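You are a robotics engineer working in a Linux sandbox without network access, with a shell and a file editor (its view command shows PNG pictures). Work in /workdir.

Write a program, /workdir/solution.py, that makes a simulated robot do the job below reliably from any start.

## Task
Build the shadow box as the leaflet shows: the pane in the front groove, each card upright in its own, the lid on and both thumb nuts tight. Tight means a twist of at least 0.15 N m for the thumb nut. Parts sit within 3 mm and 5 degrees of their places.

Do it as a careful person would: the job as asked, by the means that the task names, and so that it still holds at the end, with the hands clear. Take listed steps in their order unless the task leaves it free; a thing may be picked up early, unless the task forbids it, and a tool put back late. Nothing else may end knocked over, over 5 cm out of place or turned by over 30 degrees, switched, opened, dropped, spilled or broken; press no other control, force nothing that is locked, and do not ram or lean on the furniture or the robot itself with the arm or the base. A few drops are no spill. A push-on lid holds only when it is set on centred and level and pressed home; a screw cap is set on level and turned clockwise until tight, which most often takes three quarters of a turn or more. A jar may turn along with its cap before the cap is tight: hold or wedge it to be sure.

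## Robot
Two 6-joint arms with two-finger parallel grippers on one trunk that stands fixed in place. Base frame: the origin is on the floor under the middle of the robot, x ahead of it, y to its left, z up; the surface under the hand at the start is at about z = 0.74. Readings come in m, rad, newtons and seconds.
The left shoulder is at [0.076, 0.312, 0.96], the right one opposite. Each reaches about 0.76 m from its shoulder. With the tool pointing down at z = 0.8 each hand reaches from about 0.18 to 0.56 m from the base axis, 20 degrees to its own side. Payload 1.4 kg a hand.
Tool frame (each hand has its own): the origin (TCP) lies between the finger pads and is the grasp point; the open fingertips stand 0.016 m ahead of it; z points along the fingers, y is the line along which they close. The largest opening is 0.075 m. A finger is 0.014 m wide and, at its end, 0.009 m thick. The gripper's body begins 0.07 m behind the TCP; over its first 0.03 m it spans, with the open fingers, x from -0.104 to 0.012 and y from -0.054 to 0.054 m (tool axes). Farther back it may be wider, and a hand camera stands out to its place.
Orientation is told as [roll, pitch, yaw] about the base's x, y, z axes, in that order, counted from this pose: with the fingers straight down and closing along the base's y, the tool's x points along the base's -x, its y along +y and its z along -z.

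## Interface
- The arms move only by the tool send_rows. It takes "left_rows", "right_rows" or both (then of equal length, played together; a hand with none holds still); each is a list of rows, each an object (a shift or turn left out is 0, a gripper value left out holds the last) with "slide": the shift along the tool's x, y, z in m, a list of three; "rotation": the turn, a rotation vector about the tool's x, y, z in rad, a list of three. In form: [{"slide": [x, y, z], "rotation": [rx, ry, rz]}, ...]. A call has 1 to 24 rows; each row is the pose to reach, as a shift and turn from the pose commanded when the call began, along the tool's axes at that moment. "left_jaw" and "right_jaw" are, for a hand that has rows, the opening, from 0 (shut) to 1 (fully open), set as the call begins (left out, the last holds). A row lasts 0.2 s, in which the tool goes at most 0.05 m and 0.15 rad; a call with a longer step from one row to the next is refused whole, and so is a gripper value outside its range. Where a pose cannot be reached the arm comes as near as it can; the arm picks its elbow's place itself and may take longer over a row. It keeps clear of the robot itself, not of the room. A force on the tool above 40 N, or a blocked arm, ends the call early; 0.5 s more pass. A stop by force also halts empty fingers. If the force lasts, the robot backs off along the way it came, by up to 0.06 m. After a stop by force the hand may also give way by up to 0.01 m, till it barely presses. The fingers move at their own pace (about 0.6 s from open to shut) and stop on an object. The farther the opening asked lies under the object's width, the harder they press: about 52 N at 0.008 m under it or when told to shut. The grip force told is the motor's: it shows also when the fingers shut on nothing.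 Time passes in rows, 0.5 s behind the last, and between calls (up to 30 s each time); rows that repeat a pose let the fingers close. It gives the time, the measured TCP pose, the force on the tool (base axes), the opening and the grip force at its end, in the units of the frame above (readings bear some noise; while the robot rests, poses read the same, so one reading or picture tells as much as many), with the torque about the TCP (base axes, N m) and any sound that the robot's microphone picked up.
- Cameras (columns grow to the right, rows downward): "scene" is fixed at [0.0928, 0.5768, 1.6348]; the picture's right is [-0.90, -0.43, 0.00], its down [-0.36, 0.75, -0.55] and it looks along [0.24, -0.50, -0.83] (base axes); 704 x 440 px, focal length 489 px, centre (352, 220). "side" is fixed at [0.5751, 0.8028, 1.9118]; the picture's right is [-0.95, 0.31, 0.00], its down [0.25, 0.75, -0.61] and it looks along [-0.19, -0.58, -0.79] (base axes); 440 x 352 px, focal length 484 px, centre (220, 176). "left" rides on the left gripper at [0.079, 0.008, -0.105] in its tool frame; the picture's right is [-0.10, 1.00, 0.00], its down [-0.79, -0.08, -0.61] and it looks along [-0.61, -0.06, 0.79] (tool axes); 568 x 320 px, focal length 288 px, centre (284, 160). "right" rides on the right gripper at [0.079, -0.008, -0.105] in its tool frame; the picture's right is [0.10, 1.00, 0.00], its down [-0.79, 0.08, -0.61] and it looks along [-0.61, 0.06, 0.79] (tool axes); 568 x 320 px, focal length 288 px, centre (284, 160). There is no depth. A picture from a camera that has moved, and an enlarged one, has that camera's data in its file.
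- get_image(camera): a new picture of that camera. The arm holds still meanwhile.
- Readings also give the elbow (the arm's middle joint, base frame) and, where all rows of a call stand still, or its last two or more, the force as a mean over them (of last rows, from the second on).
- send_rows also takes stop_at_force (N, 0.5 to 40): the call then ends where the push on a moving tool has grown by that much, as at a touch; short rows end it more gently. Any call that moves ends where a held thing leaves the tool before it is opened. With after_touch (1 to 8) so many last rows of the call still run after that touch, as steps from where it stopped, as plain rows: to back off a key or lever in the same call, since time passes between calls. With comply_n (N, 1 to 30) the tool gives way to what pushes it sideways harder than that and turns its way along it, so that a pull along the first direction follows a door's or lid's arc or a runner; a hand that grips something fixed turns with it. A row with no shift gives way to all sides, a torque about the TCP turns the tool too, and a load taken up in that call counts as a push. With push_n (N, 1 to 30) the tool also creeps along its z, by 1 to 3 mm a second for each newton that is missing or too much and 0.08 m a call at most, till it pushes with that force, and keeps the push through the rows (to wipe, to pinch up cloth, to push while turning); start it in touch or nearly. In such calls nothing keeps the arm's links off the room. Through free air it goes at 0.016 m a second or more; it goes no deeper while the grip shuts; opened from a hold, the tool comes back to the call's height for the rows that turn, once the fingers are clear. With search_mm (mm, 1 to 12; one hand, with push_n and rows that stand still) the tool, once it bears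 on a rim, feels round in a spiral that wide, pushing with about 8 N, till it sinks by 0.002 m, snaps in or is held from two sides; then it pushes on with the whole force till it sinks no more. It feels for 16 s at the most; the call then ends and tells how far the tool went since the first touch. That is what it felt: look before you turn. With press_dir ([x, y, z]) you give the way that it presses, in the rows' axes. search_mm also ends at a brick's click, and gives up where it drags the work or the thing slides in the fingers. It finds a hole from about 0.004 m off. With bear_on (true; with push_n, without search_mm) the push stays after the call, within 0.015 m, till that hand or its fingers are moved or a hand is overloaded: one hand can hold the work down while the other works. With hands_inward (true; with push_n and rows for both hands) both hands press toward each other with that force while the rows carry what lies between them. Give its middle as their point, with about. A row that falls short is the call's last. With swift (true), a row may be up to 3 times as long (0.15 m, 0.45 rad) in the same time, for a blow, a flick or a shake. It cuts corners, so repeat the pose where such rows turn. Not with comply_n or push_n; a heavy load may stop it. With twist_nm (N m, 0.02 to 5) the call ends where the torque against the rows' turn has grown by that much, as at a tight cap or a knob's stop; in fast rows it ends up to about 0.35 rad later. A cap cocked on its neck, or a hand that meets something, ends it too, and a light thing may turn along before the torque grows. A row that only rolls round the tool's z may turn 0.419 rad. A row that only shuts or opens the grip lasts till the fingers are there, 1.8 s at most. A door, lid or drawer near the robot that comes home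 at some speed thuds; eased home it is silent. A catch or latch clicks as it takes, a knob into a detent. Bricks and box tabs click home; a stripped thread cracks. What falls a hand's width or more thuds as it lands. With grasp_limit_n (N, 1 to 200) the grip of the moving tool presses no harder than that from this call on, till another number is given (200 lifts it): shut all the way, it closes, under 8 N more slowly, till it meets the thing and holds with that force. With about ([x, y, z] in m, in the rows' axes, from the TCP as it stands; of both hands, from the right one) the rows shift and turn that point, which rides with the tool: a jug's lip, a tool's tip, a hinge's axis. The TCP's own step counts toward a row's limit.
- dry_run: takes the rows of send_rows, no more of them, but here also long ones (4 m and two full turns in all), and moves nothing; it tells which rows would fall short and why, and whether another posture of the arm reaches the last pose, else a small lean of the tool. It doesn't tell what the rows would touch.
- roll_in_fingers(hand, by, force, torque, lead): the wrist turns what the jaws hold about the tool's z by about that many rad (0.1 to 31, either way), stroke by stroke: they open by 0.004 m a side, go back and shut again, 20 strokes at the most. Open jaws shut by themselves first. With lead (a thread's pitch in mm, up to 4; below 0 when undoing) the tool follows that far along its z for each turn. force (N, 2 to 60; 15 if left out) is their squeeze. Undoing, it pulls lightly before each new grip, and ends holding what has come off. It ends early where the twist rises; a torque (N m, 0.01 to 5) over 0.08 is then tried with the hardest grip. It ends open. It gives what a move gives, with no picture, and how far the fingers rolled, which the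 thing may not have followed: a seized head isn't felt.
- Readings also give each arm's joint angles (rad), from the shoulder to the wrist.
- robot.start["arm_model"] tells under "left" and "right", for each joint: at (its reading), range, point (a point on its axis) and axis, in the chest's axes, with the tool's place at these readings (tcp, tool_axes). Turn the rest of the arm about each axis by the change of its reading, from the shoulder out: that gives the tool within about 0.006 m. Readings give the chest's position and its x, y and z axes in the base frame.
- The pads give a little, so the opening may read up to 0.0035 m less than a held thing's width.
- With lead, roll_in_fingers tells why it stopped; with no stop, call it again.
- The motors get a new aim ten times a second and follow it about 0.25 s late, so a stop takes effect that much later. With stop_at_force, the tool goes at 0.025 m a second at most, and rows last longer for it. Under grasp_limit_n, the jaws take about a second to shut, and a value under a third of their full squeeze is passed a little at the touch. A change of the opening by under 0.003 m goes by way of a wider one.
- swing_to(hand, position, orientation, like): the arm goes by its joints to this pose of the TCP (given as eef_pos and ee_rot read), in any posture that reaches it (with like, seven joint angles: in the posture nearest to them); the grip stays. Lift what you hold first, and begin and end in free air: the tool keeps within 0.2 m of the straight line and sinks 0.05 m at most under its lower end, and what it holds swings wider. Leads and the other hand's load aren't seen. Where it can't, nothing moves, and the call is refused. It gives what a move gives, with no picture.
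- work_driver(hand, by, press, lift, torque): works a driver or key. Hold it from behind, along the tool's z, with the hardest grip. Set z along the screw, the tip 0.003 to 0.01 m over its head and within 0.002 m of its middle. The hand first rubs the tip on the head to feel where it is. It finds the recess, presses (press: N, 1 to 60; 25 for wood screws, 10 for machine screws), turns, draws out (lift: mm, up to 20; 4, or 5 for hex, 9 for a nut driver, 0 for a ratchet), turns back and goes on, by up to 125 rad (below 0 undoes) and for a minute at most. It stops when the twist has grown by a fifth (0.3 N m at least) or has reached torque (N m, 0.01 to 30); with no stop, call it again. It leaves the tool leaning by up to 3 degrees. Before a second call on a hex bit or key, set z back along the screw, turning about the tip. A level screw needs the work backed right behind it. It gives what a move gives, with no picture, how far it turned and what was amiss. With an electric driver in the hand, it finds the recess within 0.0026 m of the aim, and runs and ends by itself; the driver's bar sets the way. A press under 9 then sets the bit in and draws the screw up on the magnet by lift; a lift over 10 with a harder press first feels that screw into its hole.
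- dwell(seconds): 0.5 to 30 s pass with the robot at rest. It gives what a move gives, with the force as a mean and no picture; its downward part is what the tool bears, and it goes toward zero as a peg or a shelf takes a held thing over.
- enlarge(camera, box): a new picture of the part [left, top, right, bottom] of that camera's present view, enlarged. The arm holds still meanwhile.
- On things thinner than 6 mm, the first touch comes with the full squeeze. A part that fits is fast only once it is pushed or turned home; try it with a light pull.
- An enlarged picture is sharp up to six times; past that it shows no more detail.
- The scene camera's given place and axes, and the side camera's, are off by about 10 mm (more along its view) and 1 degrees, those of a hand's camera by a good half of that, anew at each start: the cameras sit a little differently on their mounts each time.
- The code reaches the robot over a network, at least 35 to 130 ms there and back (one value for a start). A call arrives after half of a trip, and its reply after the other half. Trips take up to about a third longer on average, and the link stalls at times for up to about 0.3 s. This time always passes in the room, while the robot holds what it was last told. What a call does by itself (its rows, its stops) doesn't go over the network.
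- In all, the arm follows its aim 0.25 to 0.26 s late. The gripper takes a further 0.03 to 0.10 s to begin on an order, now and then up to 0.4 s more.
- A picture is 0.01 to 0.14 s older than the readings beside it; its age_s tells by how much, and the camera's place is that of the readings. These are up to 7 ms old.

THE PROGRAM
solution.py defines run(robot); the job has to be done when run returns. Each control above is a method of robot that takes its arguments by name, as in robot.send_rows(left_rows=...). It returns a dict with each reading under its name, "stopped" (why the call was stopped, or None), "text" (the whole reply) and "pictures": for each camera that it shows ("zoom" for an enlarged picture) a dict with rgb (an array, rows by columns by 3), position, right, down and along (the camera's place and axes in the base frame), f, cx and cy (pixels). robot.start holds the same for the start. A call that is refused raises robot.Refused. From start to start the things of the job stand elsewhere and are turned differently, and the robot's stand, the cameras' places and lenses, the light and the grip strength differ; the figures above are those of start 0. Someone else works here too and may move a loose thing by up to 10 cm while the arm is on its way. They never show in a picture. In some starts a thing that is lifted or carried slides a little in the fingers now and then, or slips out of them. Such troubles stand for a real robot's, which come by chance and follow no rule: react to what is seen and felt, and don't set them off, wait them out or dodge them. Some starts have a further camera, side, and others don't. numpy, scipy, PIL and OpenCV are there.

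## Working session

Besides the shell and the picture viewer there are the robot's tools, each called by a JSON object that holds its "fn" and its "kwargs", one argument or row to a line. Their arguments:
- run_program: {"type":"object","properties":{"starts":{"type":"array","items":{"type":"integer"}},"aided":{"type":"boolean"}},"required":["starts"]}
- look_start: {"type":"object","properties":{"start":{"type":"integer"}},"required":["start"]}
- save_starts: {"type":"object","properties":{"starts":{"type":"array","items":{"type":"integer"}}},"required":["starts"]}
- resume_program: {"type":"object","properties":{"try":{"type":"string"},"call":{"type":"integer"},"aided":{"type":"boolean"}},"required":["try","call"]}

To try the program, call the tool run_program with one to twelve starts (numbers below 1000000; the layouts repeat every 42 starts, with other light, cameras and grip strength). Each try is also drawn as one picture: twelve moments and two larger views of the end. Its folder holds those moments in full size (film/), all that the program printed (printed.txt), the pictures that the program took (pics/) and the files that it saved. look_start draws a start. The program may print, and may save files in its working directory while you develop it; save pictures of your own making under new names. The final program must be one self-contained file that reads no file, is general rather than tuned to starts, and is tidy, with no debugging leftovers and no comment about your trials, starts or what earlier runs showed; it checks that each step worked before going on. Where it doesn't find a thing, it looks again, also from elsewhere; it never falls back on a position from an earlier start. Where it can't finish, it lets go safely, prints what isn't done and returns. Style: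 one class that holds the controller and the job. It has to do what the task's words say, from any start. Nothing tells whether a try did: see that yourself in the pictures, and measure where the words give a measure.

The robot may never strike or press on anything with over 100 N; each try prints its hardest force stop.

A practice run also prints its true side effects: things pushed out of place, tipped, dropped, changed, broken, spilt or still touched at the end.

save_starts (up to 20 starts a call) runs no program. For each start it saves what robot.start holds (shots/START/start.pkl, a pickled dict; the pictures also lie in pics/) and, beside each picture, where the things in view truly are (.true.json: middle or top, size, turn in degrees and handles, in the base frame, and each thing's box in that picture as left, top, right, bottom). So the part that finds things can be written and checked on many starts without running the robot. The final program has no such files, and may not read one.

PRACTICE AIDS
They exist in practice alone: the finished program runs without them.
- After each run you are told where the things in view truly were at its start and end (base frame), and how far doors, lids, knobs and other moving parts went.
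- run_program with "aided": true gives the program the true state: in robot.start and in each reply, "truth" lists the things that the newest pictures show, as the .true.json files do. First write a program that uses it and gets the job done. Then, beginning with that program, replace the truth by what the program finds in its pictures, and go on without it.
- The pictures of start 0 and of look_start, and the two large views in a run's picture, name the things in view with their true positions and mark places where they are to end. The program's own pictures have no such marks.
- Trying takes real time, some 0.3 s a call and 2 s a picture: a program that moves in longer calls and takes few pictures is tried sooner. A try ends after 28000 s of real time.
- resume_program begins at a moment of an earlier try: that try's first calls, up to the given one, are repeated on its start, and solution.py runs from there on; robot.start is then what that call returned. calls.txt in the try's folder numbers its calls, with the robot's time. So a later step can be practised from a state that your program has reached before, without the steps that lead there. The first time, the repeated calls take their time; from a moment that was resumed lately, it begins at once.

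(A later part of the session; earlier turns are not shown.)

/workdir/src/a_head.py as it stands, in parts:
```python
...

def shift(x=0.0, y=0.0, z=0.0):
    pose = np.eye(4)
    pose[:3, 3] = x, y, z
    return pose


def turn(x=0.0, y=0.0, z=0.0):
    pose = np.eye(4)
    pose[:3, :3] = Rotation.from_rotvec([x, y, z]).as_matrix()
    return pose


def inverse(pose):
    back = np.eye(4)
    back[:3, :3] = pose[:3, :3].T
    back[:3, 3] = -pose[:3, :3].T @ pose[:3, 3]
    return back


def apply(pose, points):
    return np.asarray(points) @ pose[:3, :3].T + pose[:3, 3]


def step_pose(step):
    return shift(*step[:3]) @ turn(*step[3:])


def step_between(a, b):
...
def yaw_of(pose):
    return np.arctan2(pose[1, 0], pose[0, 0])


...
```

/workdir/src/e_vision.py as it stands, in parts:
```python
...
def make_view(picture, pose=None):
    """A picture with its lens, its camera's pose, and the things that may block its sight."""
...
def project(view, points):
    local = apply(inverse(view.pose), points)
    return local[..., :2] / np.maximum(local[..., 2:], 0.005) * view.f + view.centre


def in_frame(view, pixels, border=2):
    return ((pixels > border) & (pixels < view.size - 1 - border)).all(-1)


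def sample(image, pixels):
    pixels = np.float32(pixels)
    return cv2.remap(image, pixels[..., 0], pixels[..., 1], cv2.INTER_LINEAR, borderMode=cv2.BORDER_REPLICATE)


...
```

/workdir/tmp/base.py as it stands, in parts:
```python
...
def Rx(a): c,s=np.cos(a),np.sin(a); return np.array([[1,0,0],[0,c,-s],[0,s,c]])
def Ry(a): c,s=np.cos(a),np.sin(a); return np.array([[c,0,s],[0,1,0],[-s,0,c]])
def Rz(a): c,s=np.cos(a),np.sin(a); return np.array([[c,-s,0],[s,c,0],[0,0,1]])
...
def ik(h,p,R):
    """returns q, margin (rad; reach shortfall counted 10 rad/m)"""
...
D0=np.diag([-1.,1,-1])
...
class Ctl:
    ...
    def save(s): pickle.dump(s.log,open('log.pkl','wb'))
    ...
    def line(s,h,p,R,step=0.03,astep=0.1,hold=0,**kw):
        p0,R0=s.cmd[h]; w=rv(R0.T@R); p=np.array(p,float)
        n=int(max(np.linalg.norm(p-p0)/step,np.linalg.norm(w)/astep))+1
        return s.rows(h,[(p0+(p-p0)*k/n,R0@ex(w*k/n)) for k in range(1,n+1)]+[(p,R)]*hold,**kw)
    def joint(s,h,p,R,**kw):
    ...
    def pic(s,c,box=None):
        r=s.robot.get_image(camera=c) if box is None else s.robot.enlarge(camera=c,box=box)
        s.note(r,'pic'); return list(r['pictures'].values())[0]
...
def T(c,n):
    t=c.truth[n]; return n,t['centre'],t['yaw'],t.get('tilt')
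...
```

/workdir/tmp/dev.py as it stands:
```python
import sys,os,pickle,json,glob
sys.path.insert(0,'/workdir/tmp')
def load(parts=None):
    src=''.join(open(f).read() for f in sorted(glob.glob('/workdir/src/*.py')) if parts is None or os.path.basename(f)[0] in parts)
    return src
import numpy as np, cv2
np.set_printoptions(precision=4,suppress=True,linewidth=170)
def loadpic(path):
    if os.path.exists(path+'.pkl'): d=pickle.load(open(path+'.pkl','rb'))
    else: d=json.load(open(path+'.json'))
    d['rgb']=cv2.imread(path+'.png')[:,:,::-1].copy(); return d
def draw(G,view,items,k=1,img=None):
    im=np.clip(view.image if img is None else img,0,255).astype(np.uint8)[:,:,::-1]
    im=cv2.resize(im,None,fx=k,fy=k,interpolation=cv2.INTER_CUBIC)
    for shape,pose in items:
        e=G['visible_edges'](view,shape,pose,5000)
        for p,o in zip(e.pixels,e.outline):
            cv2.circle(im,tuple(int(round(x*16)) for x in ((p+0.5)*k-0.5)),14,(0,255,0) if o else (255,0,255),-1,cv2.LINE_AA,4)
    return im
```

View /workdir/tmp/a.png

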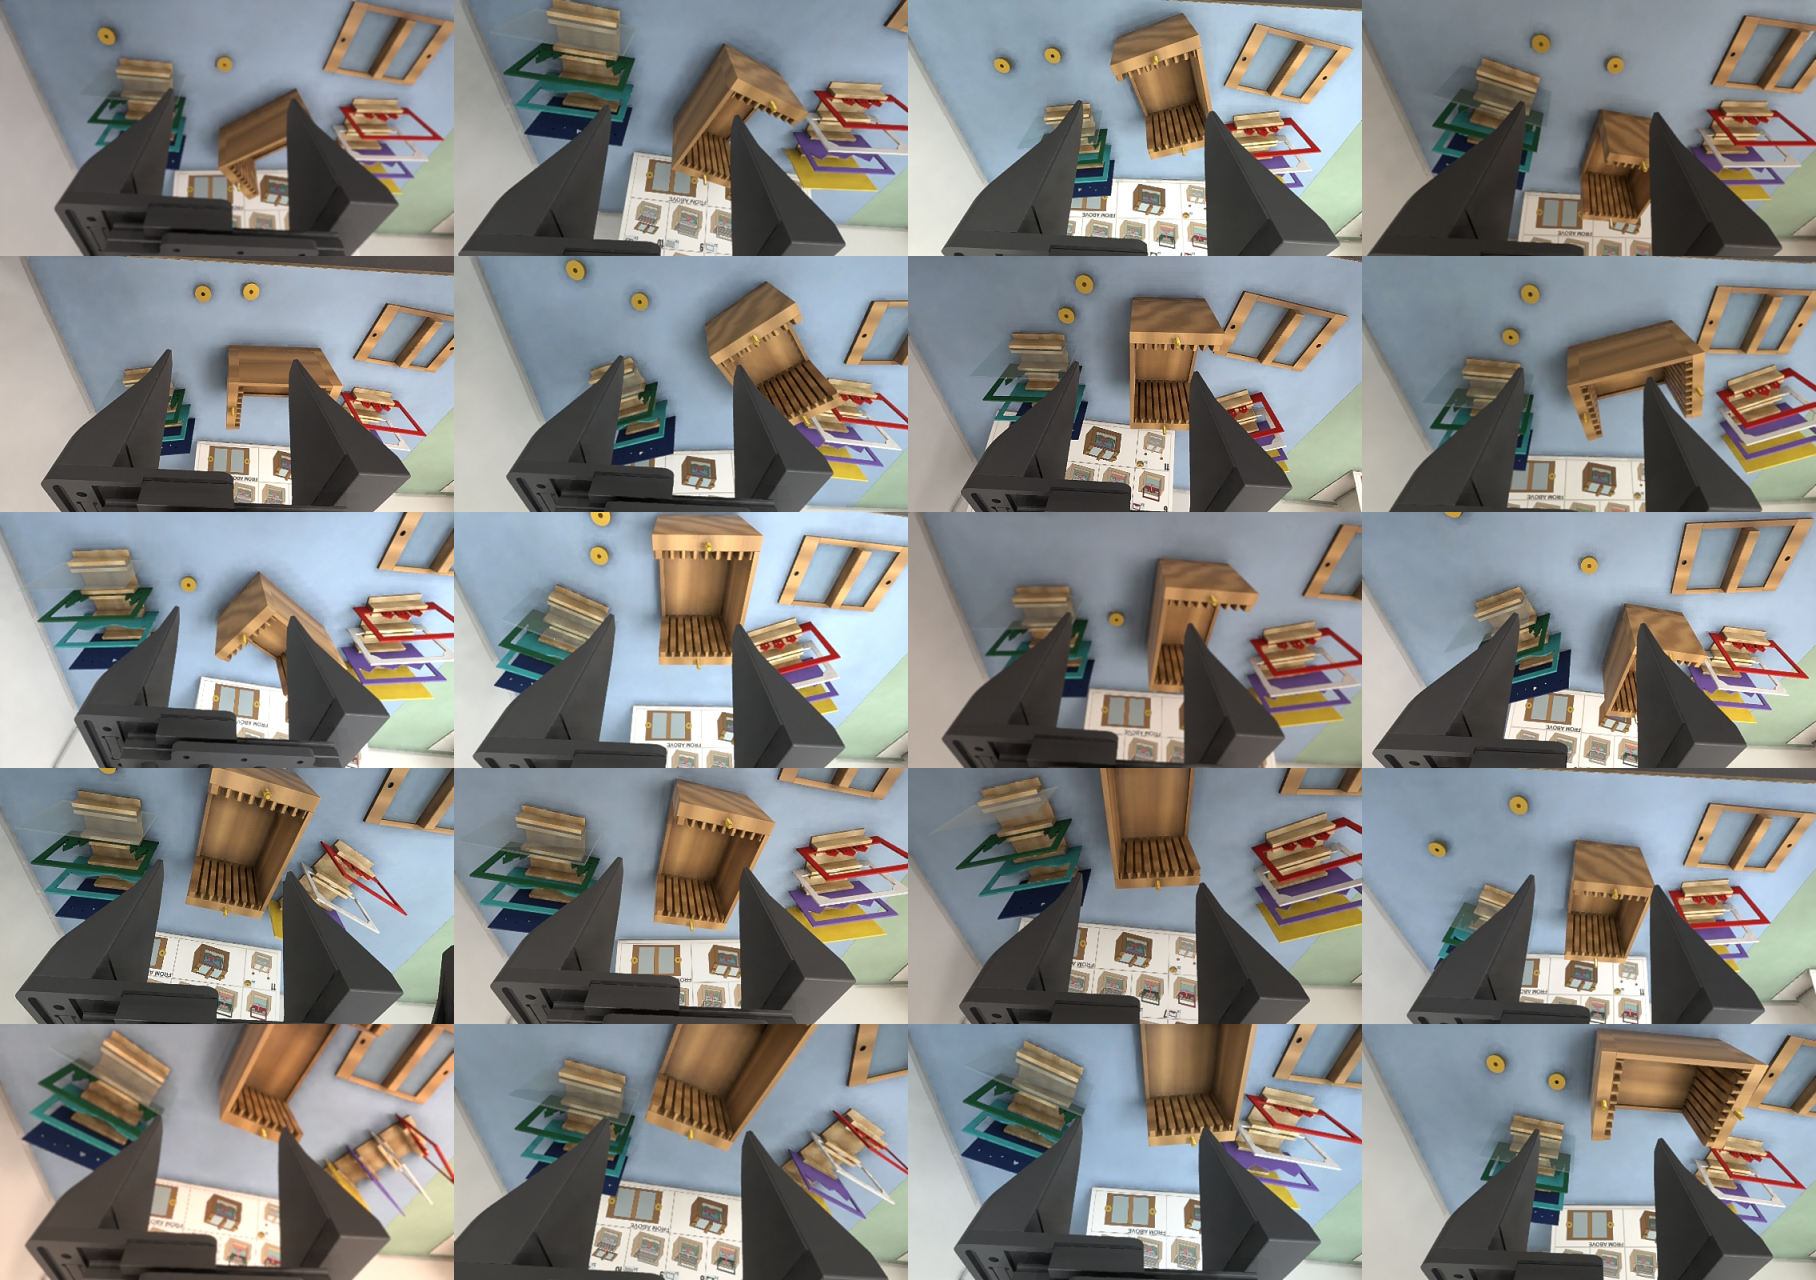

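```bash
cd /workdir && cat > src/b_arm.py <<'E'


# ---------------------------------------------------------------- the arms

SIDE = {'left': -1, 'right': 1}
OTHER = {'left': 'right', 'right': 'left'}
JOINT_LOW = np.array([-2.583, -1.536, 0.035, -1.536, 0.035, -2.059])
JOINT_HIGH = np.array([3.019, 2.059, 3.054, 1.536, 3.107, 2.059])
UPPER_ARM, FOREARM, WRIST_LINK = 0.264, np.hypot(0.06, 0.245), 0.074
FOREARM_BEND = np.arctan2(0.06, 0.245)
WRIST_TO_TCP = shift(0.044, 0, 0.1663)


def shoulder(hand):
    return shift(0.06, -0.3 * SIDE[hand], 0.96)


def link_poses(hand, joints):
    """Poses of the forearm (at the elbow), the wrist link and the tool."""
    q, side = np.moveaxis(np.asarray(joints), -1, 0), SIDE[hand]
    elbow = shoulder(hand) @ turn(z=side * q[0]) @ shift(0.02) @ turn(y=q[1]) @ shift(z=UPPER_ARM) @ turn(y=q[2])
    wrist = elbow @ shift(-0.06, 0, 0.245) @ turn(y=q[3])
    tool = wrist @ shift(z=WRIST_LINK) @ turn(x=side * (q[4] - np.pi / 2)) @ turn(z=side * q[5]) @ WRIST_TO_TCP
    return elbow, wrist, tool


def joints_for(hand, tool):
    """Joint angles for tool poses, and the room left to the nearest limit (rad; 0.1 m of reach counts 1)."""
    side = SIDE[hand]
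    wrist = inverse(shoulder(hand)) @ tool @ inverse(WRIST_TO_TCP)
    bearing = np.arctan2(wrist[..., 1, 3], wrist[..., 0, 3])
    wrist = turn(z=-bearing) @ wrist
    pitch = np.arctan2(wrist[..., 0, 2], wrist[..., 2, 2]) % (2 * np.pi)
    swing = np.arcsin(np.clip(-wrist[..., 1, 2], -1, 1))
    roll = yaw_of(turn(x=-swing) @ turn(y=-pitch) @ wrist)
    out = wrist[..., 0, 3] - 0.02 - WRIST_LINK * np.sin(pitch)
    up = wrist[..., 2, 3] - WRIST_LINK * np.cos(pitch)
    span = np.hypot(out, up)
    bend = np.arccos(np.clip((span ** 2 - UPPER_ARM ** 2 - FOREARM ** 2) / (2 * UPPER_ARM * FOREARM), -1, 1))
    lift = np.arctan2(out, up) - np.arctan2(FOREARM * np.sin(bend), UPPER_ARM + FOREARM * np.cos(bend))
    bend = bend + FOREARM_BEND
    joints = np.stack([side * bearing, lift, bend, pitch - lift - bend, np.pi / 2 + side * swing, side * roll], -1)
    room = np.minimum(joints - JOINT_LOW, JOINT_HIGH - joints).min(-1)
    return joints, np.minimum(room, 10 * (UPPER_ARM + FOREARM - span))
E
python - <<'E'
import re
s=open('/workdir/src/a_head.py').read()
a=s.index('def shift'); b=s.index('def step_pose')
s=s[:a]+'''def shift(x=0.0, y=0.0, z=0.0):
    offset = np.stack(np.broadcast_arrays(x, y, z), -1)
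    pose = np.tile(np.eye(4), offset.shape[:-1] + (1, 1))
    pose[..., :3, 3] = offset
    return pose


def turn(x=0.0, y=0.0, z=0.0):
    vector = np.stack(np.broadcast_arrays(x, y, z), -1)
    pose = np.tile(np.eye(4), vector.shape[:-1] + (1, 1))
    pose[..., :3, :3] = Rotation.from_rotvec(vector.reshape(-1, 3)).as_matrix().reshape(vector.shape + (3,))
    return pose


def inverse(pose):
    back = pose.copy()
    back[..., :3, :3] = np.swapaxes(pose[..., :3, :3], -1, -2)
    back[..., :3, 3:] = -back[..., :3, :3] @ pose[..., :3, 3:]
    return back


def apply(pose, points):
    moved = np.asarray(points) @ np.swapaxes(pose[..., :3, :3], -1, -2)
    return moved + (pose[..., None, :3, 3] if pose.ndim > 2 else pose[:3, 3])


'''+s[b:]
s=s.replace("np.arctan2(pose[1, 0], pose[0, 0])","np.arctan2(pose[..., 1, 0], pose[..., 0, 0])")
open('/workdir/src/a_head.py','w').write(s)
E
cat > tmp/t1.py <<'E'
from dev import *
exec(load('ab'))
import time
for s in range(20):
    d=pickle.load(open(f'shots/{s}/start.pkl','rb'))
    o=[]
    for h in SIDE:
        q=np.delete(d[h+'_joint angles'],2); T=link_poses(h,q)[2]; q2,m=joints_for(h,T)
        p=d['pictures'][h]; C=shift(*p['position']); C[:3,:3]=np.array([p['right'],p['down'],p['along']]).T
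        M=inverse(T)@C
        o+=[np.round((T[:3,3]-d[h+'_eef_pos'])*1e3,1),np.round(M[:3,3]*1e3,1),np.round(M[:3,2],3),round(p['f'],1)]
    print(s,*o,d['chest position'])
print(d['left_joint angles'],d['left_eef_pos'],p['position'],p['right'])
t=time.time(); T=link_poses('left',np.random.rand(2000,6))[2]; joints_for('left',T); print(time.time()-t)
E
python tmp/t1.py
```

```text
0 [ 0.3 -0.1 -0.2] [  79.4    7.2 -104.7] [-0.61  -0.058  0.791] 287.9 [ 0.1 -0.   0.1] [  79.1   -8.2 -104.5] [-0.609  0.06   0.791] 287.9 [-0.0001, -0.0001, 0.9598]
1 [ 0.   0.1 -0.2] [  79.6    7.3 -104.6] [-0.609 -0.059  0.791] 287.9 [ 0.4 -0.3  0.2] [  79.5   -8.4 -104. ] [-0.607  0.06   0.793] 287.9 [-0.0001, -0.0001, 0.96]
2 [ 0.  -0.1 -0.1] [  79.1    8.1 -104.5] [-0.608 -0.059  0.792] 287.9 [-0.2 -0.1  0.1] [  79.3   -7.  -104.1] [-0.608  0.06   0.791] 287.9 [0.0001, -0.0001, 0.96]
3 [ 0.  -0.3 -0.1] [  79.9    8.  -104.3] [-0.611 -0.059  0.79 ] 287.9 [-0.3 -0.3  0.1] [  80.    -7.6 -103.9] [-0.61   0.061  0.79 ] 287.9 [0.0, 0.0001, 0.9601]
4 [-0.2  0.1  0.1] [  79.3    7.4 -104.4] [-0.609 -0.06   0.791] 287.9 [-0.3  0.1 -0.1] [  79.4   -8.7 -104.4] [-0.61   0.059  0.79 ] 287.9 [0.0, 0.0002, 0.96]
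5 [0.  0.1 0. ] [  79.5    8.  -104.3] [-0.61  -0.058  0.79 ] 287.9 [-0.1 -0.1 -0.4] [  79.9   -7.6 -104.5] [-0.611  0.061  0.79 ] 287.9 [-0.0, 0.0001, 0.9599]
6 [-0.1  0.4 -0.3] [  78.7    8.  -104.8] [-0.609 -0.059  0.791] 287.9 [-0.4 -0.2 -0. ] [  79.3   -6.8 -104.2] [-0.609  0.062  0.791] 287.9 [0.0, -0.0002, 0.9599]
7 [ 0.3 -0.1  0.2] [  80.     7.6 -104.5] [-0.609 -0.06   0.791] 287.9 [-0.3 -0.2 -0.3] [  79.3   -8.1 -104.4] [-0.61  0.06  0.79] 287.9 [0.0003, 0.0001, 0.9601]
8 [-0.2  0.  -0.1] [  77.     7.8 -100.9] [-0.611 -0.06   0.789] 287.9 [-0.2 -0.1  0. ] [  79.6   -7.5 -103.6] [-0.61   0.059  0.79 ] 287.9 [-0.0001, -0.0, 0.9599]
9 [-0.1 -0.1  0.2] [  78.8    7.3 -104.3] [-0.61  -0.058  0.79 ] 287.9 [ 0.   0.2 -0.2] [  78.4   -8.3 -104.3] [-0.61   0.061  0.79 ] 287.9 [-0.0, 0.0002, 0.9601]
10 [ 0.3  0.3 -0.2] [  78.6    7.3 -104.5] [-0.609 -0.061  0.791] 287.9 [0.1 0.2 0.2] [  78.2   -7.7 -104.2] [-0.608  0.059  0.791] 287.9 [-0.0, 0.0001, 0.96]
11 [-0.2 -0.3 -0.4] [  78.8    7.8 -104.7] [-0.61  -0.058  0.79 ] 287.9 [0.  0.1 0.4] [  78.5   -8.1 -104.2] [-0.608  0.058  0.792] 287.9 [-0.0, -0.0003, 0.9601]
12 [ 0.1 -0.2 -0.4] [  78.8    7.9 -104.6] [-0.61 -0.06  0.79] 287.9 [ 0.   0.2 -0.3] [  78.2   -7.7 -104.4] [-0.61  0.06  0.79] 287.9 [0.0001, -0.0, 0.96]
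13 [ 0.1 -0.4  0. ] [  79.1    8.5 -104.5] [-0.609 -0.059  0.791] 287.9 [-0.1 -0.5 -0.2] [  78.9   -6.9 -104.2] [-0.61   0.061  0.79 ] 287.9 [0.0002, 0.0, 0.9601]
14 [-0.   0.  -0.2] [  78.8    8.1 -104.4] [-0.61  -0.061  0.79 ] 287.9 [-0.  -0.3 -0.2] [  78.9   -6.4 -104.1] [-0.612  0.059  0.789] 287.9 [-0.0001, 0.0, 0.9599]
15 [-0.1  0.4  0. ] [  79.8    6.8 -104.4] [-0.608 -0.06   0.792] 287.9 [-0.2  0.2  0.3] [  79.3   -8.5 -103.8] [-0.608  0.059  0.791] 287.9 [-0.0, 0.0001, 0.9602]
16 [ 0.6  0.  -0.1] [  79.1    7.5 -104.8] [-0.608 -0.059  0.792] 287.9 [0.3 0.1 0.2] [  78.7   -8.  -104.2] [-0.608  0.06   0.792] 287.9 [-0.0, -0.0001, 0.96]
17 [ 0.1 -0.3 -0.1] [  79.6    7.7 -104.8] [-0.61  -0.061  0.79 ] 287.9 [ 0.6 -0.   0.2] [  80.    -8.5 -104.1] [-0.608  0.059  0.792] 287.9 [0.0, 0.0, 0.9601]
18 [ 0.2 -0.3  0.2] [  79.4    8.4 -104.3] [-0.609 -0.061  0.791] 287.9 [ 0.2  0.  -0.1] [  79.3   -7.  -104.3] [-0.609  0.058  0.791] 287.9 [0.0, 0.0, 0.9599]
19 [ 0.1 -0.4  0. ] [  79.2    8.6 -104.4] [-0.61  -0.058  0.79 ] 287.9 [ 0.  -0.6 -0. ] [  79.5   -6.6 -104.4] [-0.61  0.06  0.79] 287.9 [-0.0001, 0.0001, 0.9601]
[-0.56, 0.086, 0.0, 1.543, 1.508, 1.576, -0.557] [0.2627, 0.456, 1.0283] [ 0.2128 -0.1689  1.1038] [-0.104   0.9945  0.0062]
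0.009873628616333008
```

```bash
cd /workdir && cat tmp/base.py > solution.py && cat >> solution.py <<'E'
def shot(c,h,name,box=None):
    p=c.pic(h,box); cv2.imwrite(name+'.png',p['rgb'][:,:,::-1]); d={a:b for a,b in p.items() if a!='rgb'}
    d['r']=c.last; d['truth']=dict(c.truth); pickle.dump(d,open(name+'.pkl','wb'))
def run(robot):
    c=Ctl(robot); c.pic('scene'); rng=np.random.default_rng(1)
    B=np.array(c.truth['box frame']['centre'])
    park={'left':[0.2,0.45,1.0],'right':[0.2,-0.45,1.0]}
    for h in ('right','left'):
        o='left' if h=='right' else 'right'; sg=1 if h=='left' else -1
        c.joint(o,park[o],D0); P=[]
        while len(P)<14:
            R=Rz(rng.uniform(-np.pi,np.pi))@D0@Ry(rng.uniform(-.5,.5))@Rx(rng.uniform(-.3,.3))
            d=R@Ry(-rng.uniform(.35,.5))@Rx(rng.uniform(-.25,.25))@[0,0,1]
            cam=B-d*rng.uniform(.24,.42); p=cam-R@[0.079,0,-0.105]; q,m=ik(h,p,R)
            if m>0.08 and p[2]>0.94 and p[0]<0.55 and p[0]>0.18 and sg*p[1]>-0.12 and R[2,2]<-0.85 and (p+R@[-0.104,0,-0.07])[0]<0.62: P.append((q[5],p,R))
        P.sort(key=lambda a:a[0]); P=P[::2]+P[1::2][::-1]
        for i,(_,p,R) in enumerate(P):
            c.joint(h,p,R); c.line(h,p,R); c.last={k:v for k,v in c.r.items() if k!='pictures'}; c.last['cmd']=c.cmd[h]
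            shot(c,h,f'{h}{i}')
        c.joint(h,park[h],D0)
    c.joint('right',[0.3,-0.2,1.0],Rz(np.pi/2)@D0@Ry(-0.5))
    for i,(y,j) in enumerate([(0,1),(-np.pi/2,1),(-np.pi*0.75,0.3)]):
        c.joint('left',[0.32,0.1,0.95],Rz(y)@D0,jaw=j); c.line('left',*c.cmd['left']); c.last={k:v for k,v in c.r.items() if k!='pictures'}
        shot(c,'right',f'g{i}'); shot(c,'right',f'gz{i}',[170,130,398,258])
    c.save()
E
```

```text
(no output)
```

{"fn": "run_program", "kwargs": {
  "starts": [2,6,9,19],
  "aided": true
}}

```text
start 2: the program ran to its end; ended at 106 s after 102 calls; force stops 0; side effects: none; picture: runs/008_start2/film.png
truly, at the start (base frame, m): box frame middle [0.364, -0.155, 0.808], turned 22.0 degrees; front pane middle [0.457, -0.336, 0.796], turned -81.0 degrees; snow card middle [0.504, 0.058, 0.796], turned -79.0 degrees; fir card middle [0.505, -0.328, 0.796], turned -81.0 degrees; village card middle [0.457, 0.049, 0.796], turned -79.0 degrees; hill card middle [0.552, -0.321, 0.796], turned -81.0 degrees; mountain card middle [0.552, 0.067, 0.796], turned -79.0 degrees; sky card middle [0.6, -0.314, 0.796], turned -81.0 degrees; backing card middle [0.599, 0.075, 0.796], turned -79.0 degrees; frame lid middle [0.34, 0.058, 0.753], turned -100.0 degrees; thumb nut middle [0.336, -0.347, 0.747], turned 162.0 degrees; thumb nut middle [0.358, -0.438, 0.747], turned 98.0 degrees; ribbon reel middle [0.385, 0.405, 0.749], turned -80.0 degrees; red mailer right inner wall middle [0.393, 0.535, 0.741], turned to -0.0 degrees (shut 90.0, open 0.0); red mailer right wall top middle [0.393, 0.565, 0.741], turned to -0.0 degrees (shut 90.0, open 0.0); red mailer right front ear middle [0.315, 0.604, 0.741], turned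 to -0.0 degrees (shut 90.0, open 0.0)
truly, at the end (base frame, m): box frame middle [0.364, -0.155, 0.808], turned 22.0 degrees; front pane middle [0.457, -0.336, 0.796], turned -81.0 degrees; snow card middle [0.504, 0.058, 0.796], turned -79.0 degrees; fir card middle [0.505, -0.328, 0.796], turned -81.0 degrees; village card middle [0.457, 0.049, 0.796], turned -79.0 degrees; hill card middle [0.552, -0.321, 0.796], turned -81.0 degrees; mountain card middle [0.552, 0.067, 0.796], turned -79.0 degrees; sky card middle [0.6, -0.314, 0.796], turned -81.0 degrees; backing card middle [0.599, 0.075, 0.796], turned -79.0 degrees; frame lid middle [0.34, 0.058, 0.753], turned -100.0 degrees; thumb nut middle [0.336, -0.347, 0.747], turned 162.0 degrees; thumb nut middle [0.358, -0.438, 0.747], turned 98.0 degrees; card holder middle [0.528, 0.062, 0.754], turned -79.0 degrees; card holder middle [0.528, -0.325, 0.754], turned -81.0 degrees; ribbon reel middle [0.385, 0.405, 0.749], turned -80.0 degrees
truly, parts that move: red mailer right inner wall turns from 90 (shut) to 0 (open) degrees: -0 at the start, -0 to -0 on the way, -0 at the end; red mailer right wall top turns from 90 (shut) to 0 (open) degrees: -0 at the start, -0 to -0 on the way, -0 at the end; red mailer right front ear turns from 90 (shut) to 0 (open) degrees: -0 at the start, -0 to -0 on the way, -0 at the end

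start 6: the program ran to its end; ended at 107 s after 102 calls; force stops 0; side effects: none; picture: runs/008_start6/film.png
truly, at the start (base frame, m): box frame middle [0.373, -0.029, 0.808], turned -172.0 degrees; front pane middle [0.402, -0.25, 0.796], turned -82.0 degrees; snow card middle [0.521, 0.164, 0.796], turned -55.0 degrees; fir card middle [0.449, -0.243, 0.796], turned -82.0 degrees; village card middle [0.482, 0.136, 0.796], turned -55.0 degrees; hill card middle [0.497, -0.237, 0.796], turned -82.0 degrees; mountain card middle [0.561, 0.191, 0.796], turned -55.0 degrees; sky card middle [0.544, -0.23, 0.796], turned -82.0 degrees; backing card middle [0.6, 0.219, 0.796], turned -55.0 degrees; frame lid middle [0.318, 0.153, 0.753], turned -93.0 degrees; thumb nut middle [0.284, -0.171, 0.747], turned 110.0 degrees; thumb nut middle [0.338, -0.199, 0.747], turned 77.0 degrees; ribbon reel middle [0.335, 0.505, 0.749], turned -80.0 degrees; red mailer right inner wall middle [0.343, 0.635, 0.741], turned to -0.0 degrees (shut 90.0, open 0.0); red mailer right wall top middle [0.343, 0.665, 0.741], turned to -0.0 degrees (shut 90.0, open 0.0); red mailer right front ear middle [0.265, 0.704, 0.741], turned to -0.0 degrees (shut 90.0, open 0.0)
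truly, at the end (base frame, m): box frame middle [0.373, -0.029, 0.808], turned -172.0 degrees; front pane middle [0.402, -0.25, 0.796], turned -82.0 degrees; snow card middle [0.521, 0.164, 0.796], turned -55.0 degrees; fir card middle [0.449, -0.243, 0.796], turned -82.0 degrees; village card middle [0.482, 0.136, 0.796], turned -55.0 degrees; hill card middle [0.497, -0.237, 0.796], turned -82.0 degrees; mountain card middle [0.561, 0.191, 0.796], turned -55.0 degrees; sky card middle [0.544, -0.23, 0.796], turned -82.0 degrees; backing card middle [0.6, 0.219, 0.796], turned -55.0 degrees; frame lid middle [0.318, 0.153, 0.753], turned -93.0 degrees; thumb nut middle [0.284, -0.171, 0.747], turned 110.0 degrees; card holder middle [0.473, -0.24, 0.754], turned -82.0 degrees; card holder middle [0.541, 0.177, 0.754], turned -55.0 degrees; shadow box leaflet middle [0.695, -0.157, 0.873], turned -89.0 degrees; ribbon reel middle [0.335, 0.505, 0.749], turned -80.0 degrees
truly, parts that move: red mailer right inner wall turns from 90 (shut) to 0 (open) degrees: -0 at the start, -0 to -0 on the way, -0 at the end; red mailer right wall top turns from 90 (shut) to 0 (open) degrees: -0 at the start, -0 to -0 on the way, -0 at the end; red mailer right front ear turns from 90 (shut) to 0 (open) degrees: -0 at the start, -0 to -0 on the way, -0 at the end; red mailer right outer wall turns from 90 (shut) to 0 (open) degrees: -0 at the start, -0 to -0 on the way, -0 at the end; red mailer right back ear turns from 90 (shut) to 0 (open) degrees: 0 at the start, 0 to 0 on the way, 0 at the end
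STOP stopped in row 16 (right hand): the arm was blocked; the commanded pose is now the measured one
STOP stopped in row 2 (right hand): the arm was blocked (forearm on something outside); the commanded pose is now the measured one

start 9: the program ran to its end; ended at 103 s after 102 calls; force stops 0; side effects: none; picture: runs/008_start9/film.png
truly, at the start (base frame, m): box frame middle [0.363, -0.102, 0.808], turned 6.0 degrees; front pane middle [0.436, -0.293, 0.796], turned -113.0 degrees; snow card middle [0.502, 0.087, 0.796], turned -62.0 degrees; fir card middle [0.48, -0.312, 0.796], turned -113.0 degrees; village card middle [0.459, 0.064, 0.796], turned -62.0 degrees; hill card middle [0.525, -0.33, 0.796], turned -113.0 degrees; mountain card middle [0.544, 0.109, 0.796], turned -62.0 degrees; sky card middle [0.569, -0.349, 0.796], turned -113.0 degrees; backing card middle [0.586, 0.132, 0.796], turned -62.0 degrees; frame lid middle [0.339, 0.139, 0.753], turned 91.0 degrees; thumb nut middle [0.344, -0.25, 0.747], turned 107.0 degrees; thumb nut middle [0.289, -0.243, 0.747], turned -73.0 degrees; ribbon reel middle [0.385, 0.505, 0.749], turned -80.0 degrees; red mailer right inner wall middle [0.393, 0.635, 0.741], turned to -0.0 degrees (shut 90.0, open 0.0); red mailer right wall top middle [0.393, 0.665, 0.741], turned to -0.0 degrees (shut 90.0, open 0.0); card holder middle [0.502, -0.321, 0.754], turned -113.0 degrees
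truly, at the end (base frame, m): box frame middle [0.363, -0.102, 0.808], turned 6.0 degrees; front pane middle [0.436, -0.293, 0.796], turned -113.0 degrees; snow card middle [0.502, 0.087, 0.796], turned -62.0 degrees; fir card middle [0.48, -0.312, 0.796], turned -113.0 degrees; village card middle [0.459, 0.064, 0.796], turned -62.0 degrees; hill card middle [0.525, -0.33, 0.796], turned -113.0 degrees; mountain card middle [0.544, 0.109, 0.796], turned -62.0 degrees; sky card middle [0.569, -0.349, 0.796], turned -113.0 degrees; backing card middle [0.586, 0.132, 0.796], turned -62.0 degrees; frame lid middle [0.339, 0.139, 0.753], turned 91.0 degrees; thumb nut middle [0.344, -0.25, 0.747], turned 107.0 degrees; thumb nut middle [0.289, -0.243, 0.747], turned -73.0 degrees; card holder middle [0.523, 0.098, 0.754], turned -62.0 degrees; card holder middle [0.502, -0.321, 0.754], turned -113.0 degrees
truly, parts that move: red mailer right inner wall turns from 90 (shut) to 0 (open) degrees: -0 at the start, -0 to -0 on the way, -0 at the end; red mailer right wall top turns from 90 (shut) to 0 (open) degrees: -0 at the start, -0 to -0 on the way, -0 at the end; red mailer right front ear turns from 90 (shut) to 0 (open) degrees: -0 at the start, -0 to -0 on the way, -0 at the end
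STOP stopped in row 19 (right hand): the arm was blocked (forearm on something outside); the commanded pose is now the measured one
STOP stopped in row 2 (right hand): the arm was blocked (forearm on something outside); the commanded pose is now the measured one

start 19: the program ran to its end; ended at 100 s after 102 calls; force stops 0; side effects: none; picture: runs/008_start19/film.png
truly, at the start (base frame, m): box frame middle [0.326, -0.064, 0.808], turned 90.0 degrees; front pane middle [0.443, -0.244, 0.796], turned -99.0 degrees; snow card middle [0.503, 0.139, 0.796], turned -97.0 degrees; fir card middle [0.491, -0.251, 0.796], turned -99.0 degrees; village card middle [0.455, 0.145, 0.796], turned -97.0 degrees; hill card middle [0.538, -0.259, 0.796], turned -99.0 degrees; mountain card middle [0.55, 0.133, 0.796], turned -97.0 degrees; sky card middle [0.585, -0.267, 0.796], turned -99.0 degrees; backing card middle [0.598, 0.128, 0.796], turned -97.0 degrees; frame lid middle [0.32, 0.207, 0.753], turned -95.0 degrees; thumb nut middle [0.349, -0.209, 0.747], turned 47.0 degrees; thumb nut middle [0.329, -0.299, 0.747], turned 85.0 degrees; ribbon reel middle [0.335, 0.505, 0.749], turned -80.0 degrees; card holder middle [0.514, -0.255, 0.754], turned -99.0 degrees; red mailer right inner wall middle [0.343, 0.635, 0.741], turned to -0.0 degrees (shut 90.0, open 0.0); red mailer right wall top middle [0.343, 0.665, 0.741], turned to -0.0 degrees (shut 90.0, open 0.0)
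truly, at the end (base frame, m): box frame middle [0.326, -0.064, 0.808], turned 90.0 degrees; front pane middle [0.443, -0.244, 0.796], turned -99.0 degrees; snow card middle [0.503, 0.139, 0.796], turned -97.0 degrees; fir card middle [0.491, -0.251, 0.796], turned -99.0 degrees; village card middle [0.455, 0.145, 0.796], turned -97.0 degrees; hill card middle [0.538, -0.259, 0.796], turned -99.0 degrees; mountain card middle [0.55, 0.133, 0.796], turned -97.0 degrees; sky card middle [0.585, -0.267, 0.796], turned -99.0 degrees; backing card middle [0.598, 0.128, 0.796], turned -97.0 degrees; frame lid middle [0.32, 0.207, 0.753], turned -95.0 degrees; thumb nut middle [0.349, -0.209, 0.747], turned 47.0 degrees; thumb nut middle [0.329, -0.299, 0.747], turned 85.0 degrees; card holder middle [0.527, 0.136, 0.754], turned -97.0 degrees; card holder middle [0.514, -0.255, 0.754], turned -99.0 degrees; shadow box leaflet middle [0.747, -0.004, 0.873], turned -86.0 degrees; ribbon reel middle [0.335, 0.505, 0.749], turned -80.0 degrees
truly, parts that move: red mailer right inner wall turns from 90 (shut) to 0 (open) degrees: -0 at the start, -0 to -0 on the way, -0 at the end; red mailer right wall top turns from 90 (shut) to 0 (open) degrees: -0 at the start, -0 to -0 on the way, -0 at the end; red mailer right front ear turns from 90 (shut) to 0 (open) degrees: -0 at the start, -0 to -0 on the way, -0 at the end
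STOP stopped in row 19 (right hand): the arm was blocked; the commanded pose is now the measured one
STOP stopped in row 2 (right hand): the arm was blocked (forearm on something outside); the commanded pose is now the measured one
```

View /workdir/runs/008_start19/film.png

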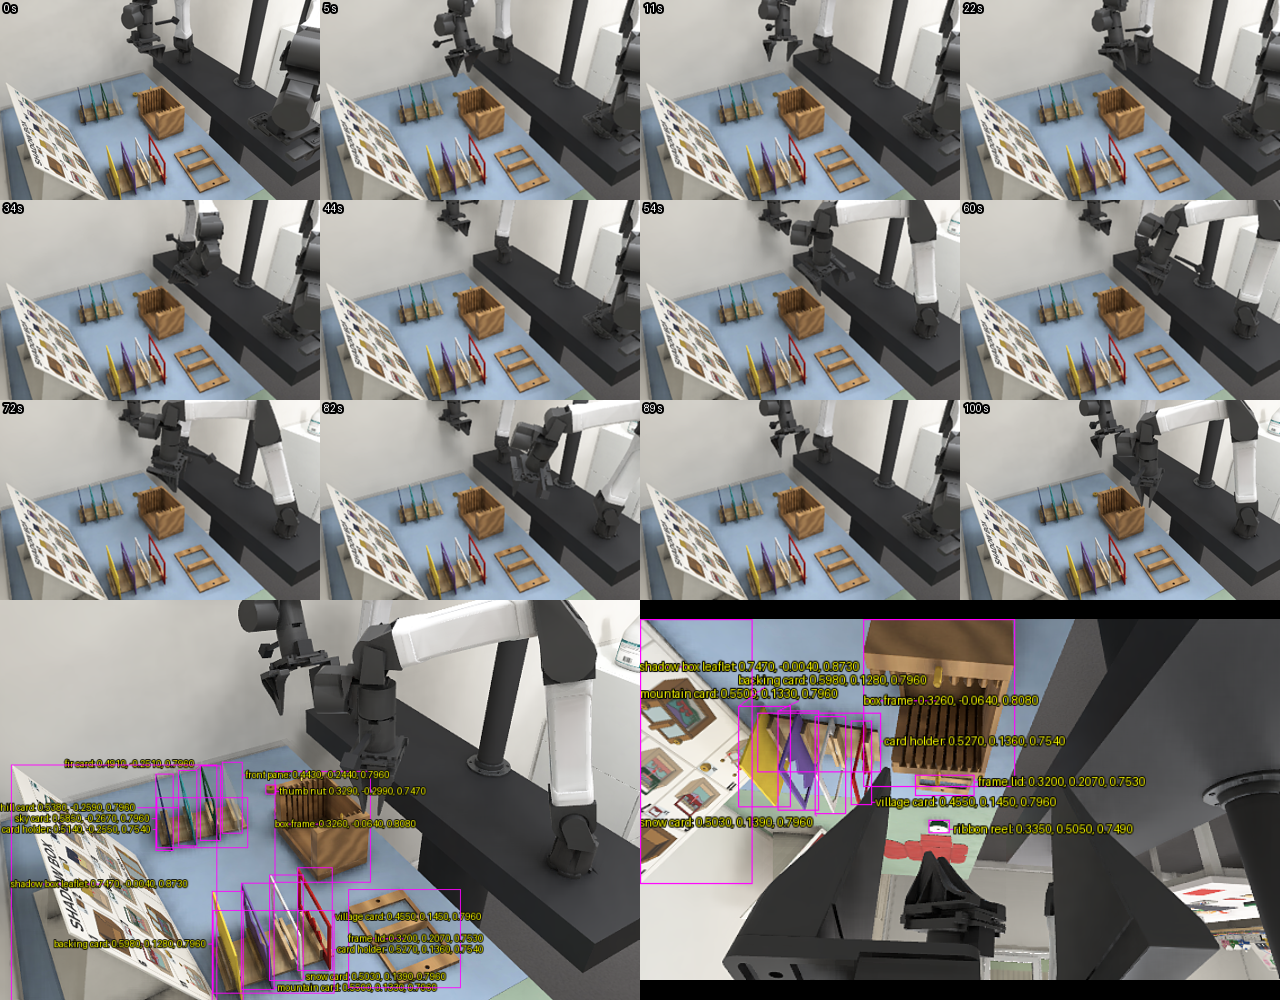

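```bash
cd /workdir && python - <<'E'
import pickle,numpy as np
np.set_printoptions(precision=3,suppress=True,linewidth=170)
for s in (6,9,19):
    L=pickle.load(open(f'runs/008_start{s}/log.pkl','rb'))
    for i,e in enumerate(L):
        if e.get('stopped'):
            print(s,i,len(L),e['t'],e['right_eef_pos'],e['right_ee_rot'],e['right_joint angles'],e['right_elbow'],e['right_ft_force'],'left',e['left_eef_pos'])
            pr=[x for x in L[:i] if 'right_eef_pos' in x][-1]; print('   from',pr['right_eef_pos'],pr['right_joint angles'])
E
```

```text
6 45 103 46.9 [0.2226, -0.4345, 0.9984] [0.028, -0.021, 0.152] [-0.579, -0.108, 0.0, 1.852, 1.401, 1.536, -0.731] [0.0554, -0.294, 1.22] [-1.4, 3.1, 0.2] left [0.1999, 0.4508, 1.0003]
   from [0.4083, -0.1246, 0.9499] [0.387, 0.302, 0.0, 1.597, 1.089, 1.129, -1.609]
6 46 103 48.0 [0.2188, -0.4355, 0.9988] [0.019, -0.012, 0.131] [-0.586, -0.117, 0.0, 1.859, 1.403, 1.548, -0.717] [0.0516, -0.2935, 1.2229] [3.0, 4.8, 1.2] left [0.1998, 0.4511, 1.0003]
   from [0.2226, -0.4345, 0.9984] [-0.579, -0.108, 0.0, 1.852, 1.401, 1.536, -0.731]
9 45 103 45.6 [0.2179, -0.4349, 0.9981] [0.002, 0.0, 0.146] [-0.567, -0.122, 0.0, 1.869, 1.396, 1.571, -0.716] [0.0503, -0.2916, 1.2203] [0.9, 3.5, 1.6] left [0.2011, 0.452, 1.0007]
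   from [0.3437, -0.1325, 0.9543] [0.735, 0.04, 0.0, 1.932, 0.986, 1.703, -1.593]
9 46 103 46.7 [0.2157, -0.434, 0.9988] [0.005, 0.007, 0.136] [-0.571, -0.124, 0.0, 1.869, 1.405, 1.571, -0.707] [0.0503, -0.2916, 1.2203] [4.3, 5.7, 0.1] left [0.201, 0.4521, 1.0007]
   from [0.2179, -0.4349, 0.9981] [-0.567, -0.122, 0.0, 1.869, 1.396, 1.571, -0.716]
19 45 103 43.5 [0.2189, -0.4333, 0.9965] [0.009, -0.003, 0.157] [-0.564, -0.122, 0.0, 1.874, 1.393, 1.562, -0.721] [0.0506, -0.2936, 1.2241] [1.5, 5.6, -0.3] left [0.2005, 0.4457, 1.002]
   from [0.3073, -0.0927, 0.9556] [0.918, 0.061, 0.0, 1.906, 1.016, 1.74, -1.407]
19 46 103 44.6 [0.2118, -0.4318, 0.9984] [0.016, 0.011, 0.131] [-0.574, -0.133, 0.0, 1.878, 1.414, 1.566, -0.707] [0.0471, -0.2908, 1.2234] [1.0, 6.1, -1.0] left [0.2004, 0.4458, 1.002]
   from [0.2189, -0.4333, 0.9965] [-0.564, -0.122, 0.0, 1.874, 1.393, 1.562, -0.721]
```

```bash
cd /workdir && cat > tmp/t2.py <<'E'
from dev import *
exec(load('abce'))
ims=[]
for s in range(20):
    d=pickle.load(open(f'shots/{s}/start.pkl','rb'))
    v=make_view(d['pictures']['scene'])
    X,Y=np.meshgrid(np.arange(0,0.95,0.003),np.arange(0.5,-0.75,-0.003),indexing='ij')
    px=project(v,np.stack([X,Y,X*0+TABLE],-1)); im=sample(v.image,px)*in_frame(v,px)[...,None]
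    im=np.ascontiguousarray(im[::-1].clip(0,255).astype(np.uint8))
    for y in (-0.4,-0.5,-0.6): cv2.line(im,(int((0.5-y)/.003),0),(int((0.5-y)/.003),400),(255,0,0),1)
    for x in (0.2,0.7): cv2.line(im,(0,int((0.95-x)/.003)),(500,int((0.95-x)/.003)),(255,0,0),1)
    cv2.putText(im,str(s),(5,25),0,0.8,(255,255,0),2)
    ims.append(im)
cv2.imwrite('tmp/a.png',np.vstack([np.hstack(ims[i*5:i*5+5]) for i in range(4)])[:,:,::-1])
a=[cv2.imread(f'runs/008_start{s}/{n}{i}.png') for s in (9,) for n in ('g','gz') for i in range(3)]
cv2.imwrite('tmp/b.png',np.vstack([np.hstack(a[:3]),np.hstack([cv2.resize(x,(568,320)) for x in a[3:]])]))
E
python tmp/t2.py; ls runs/008_start19/film
```

```text
00_0s.png
01_5s.png
02_11s.png
03_22s.png
04_34s.png
05_44s.png
06_54s.png
07_60s.png
08_72s.png
09_82s.png
10_89s.png
11_100s.png
```

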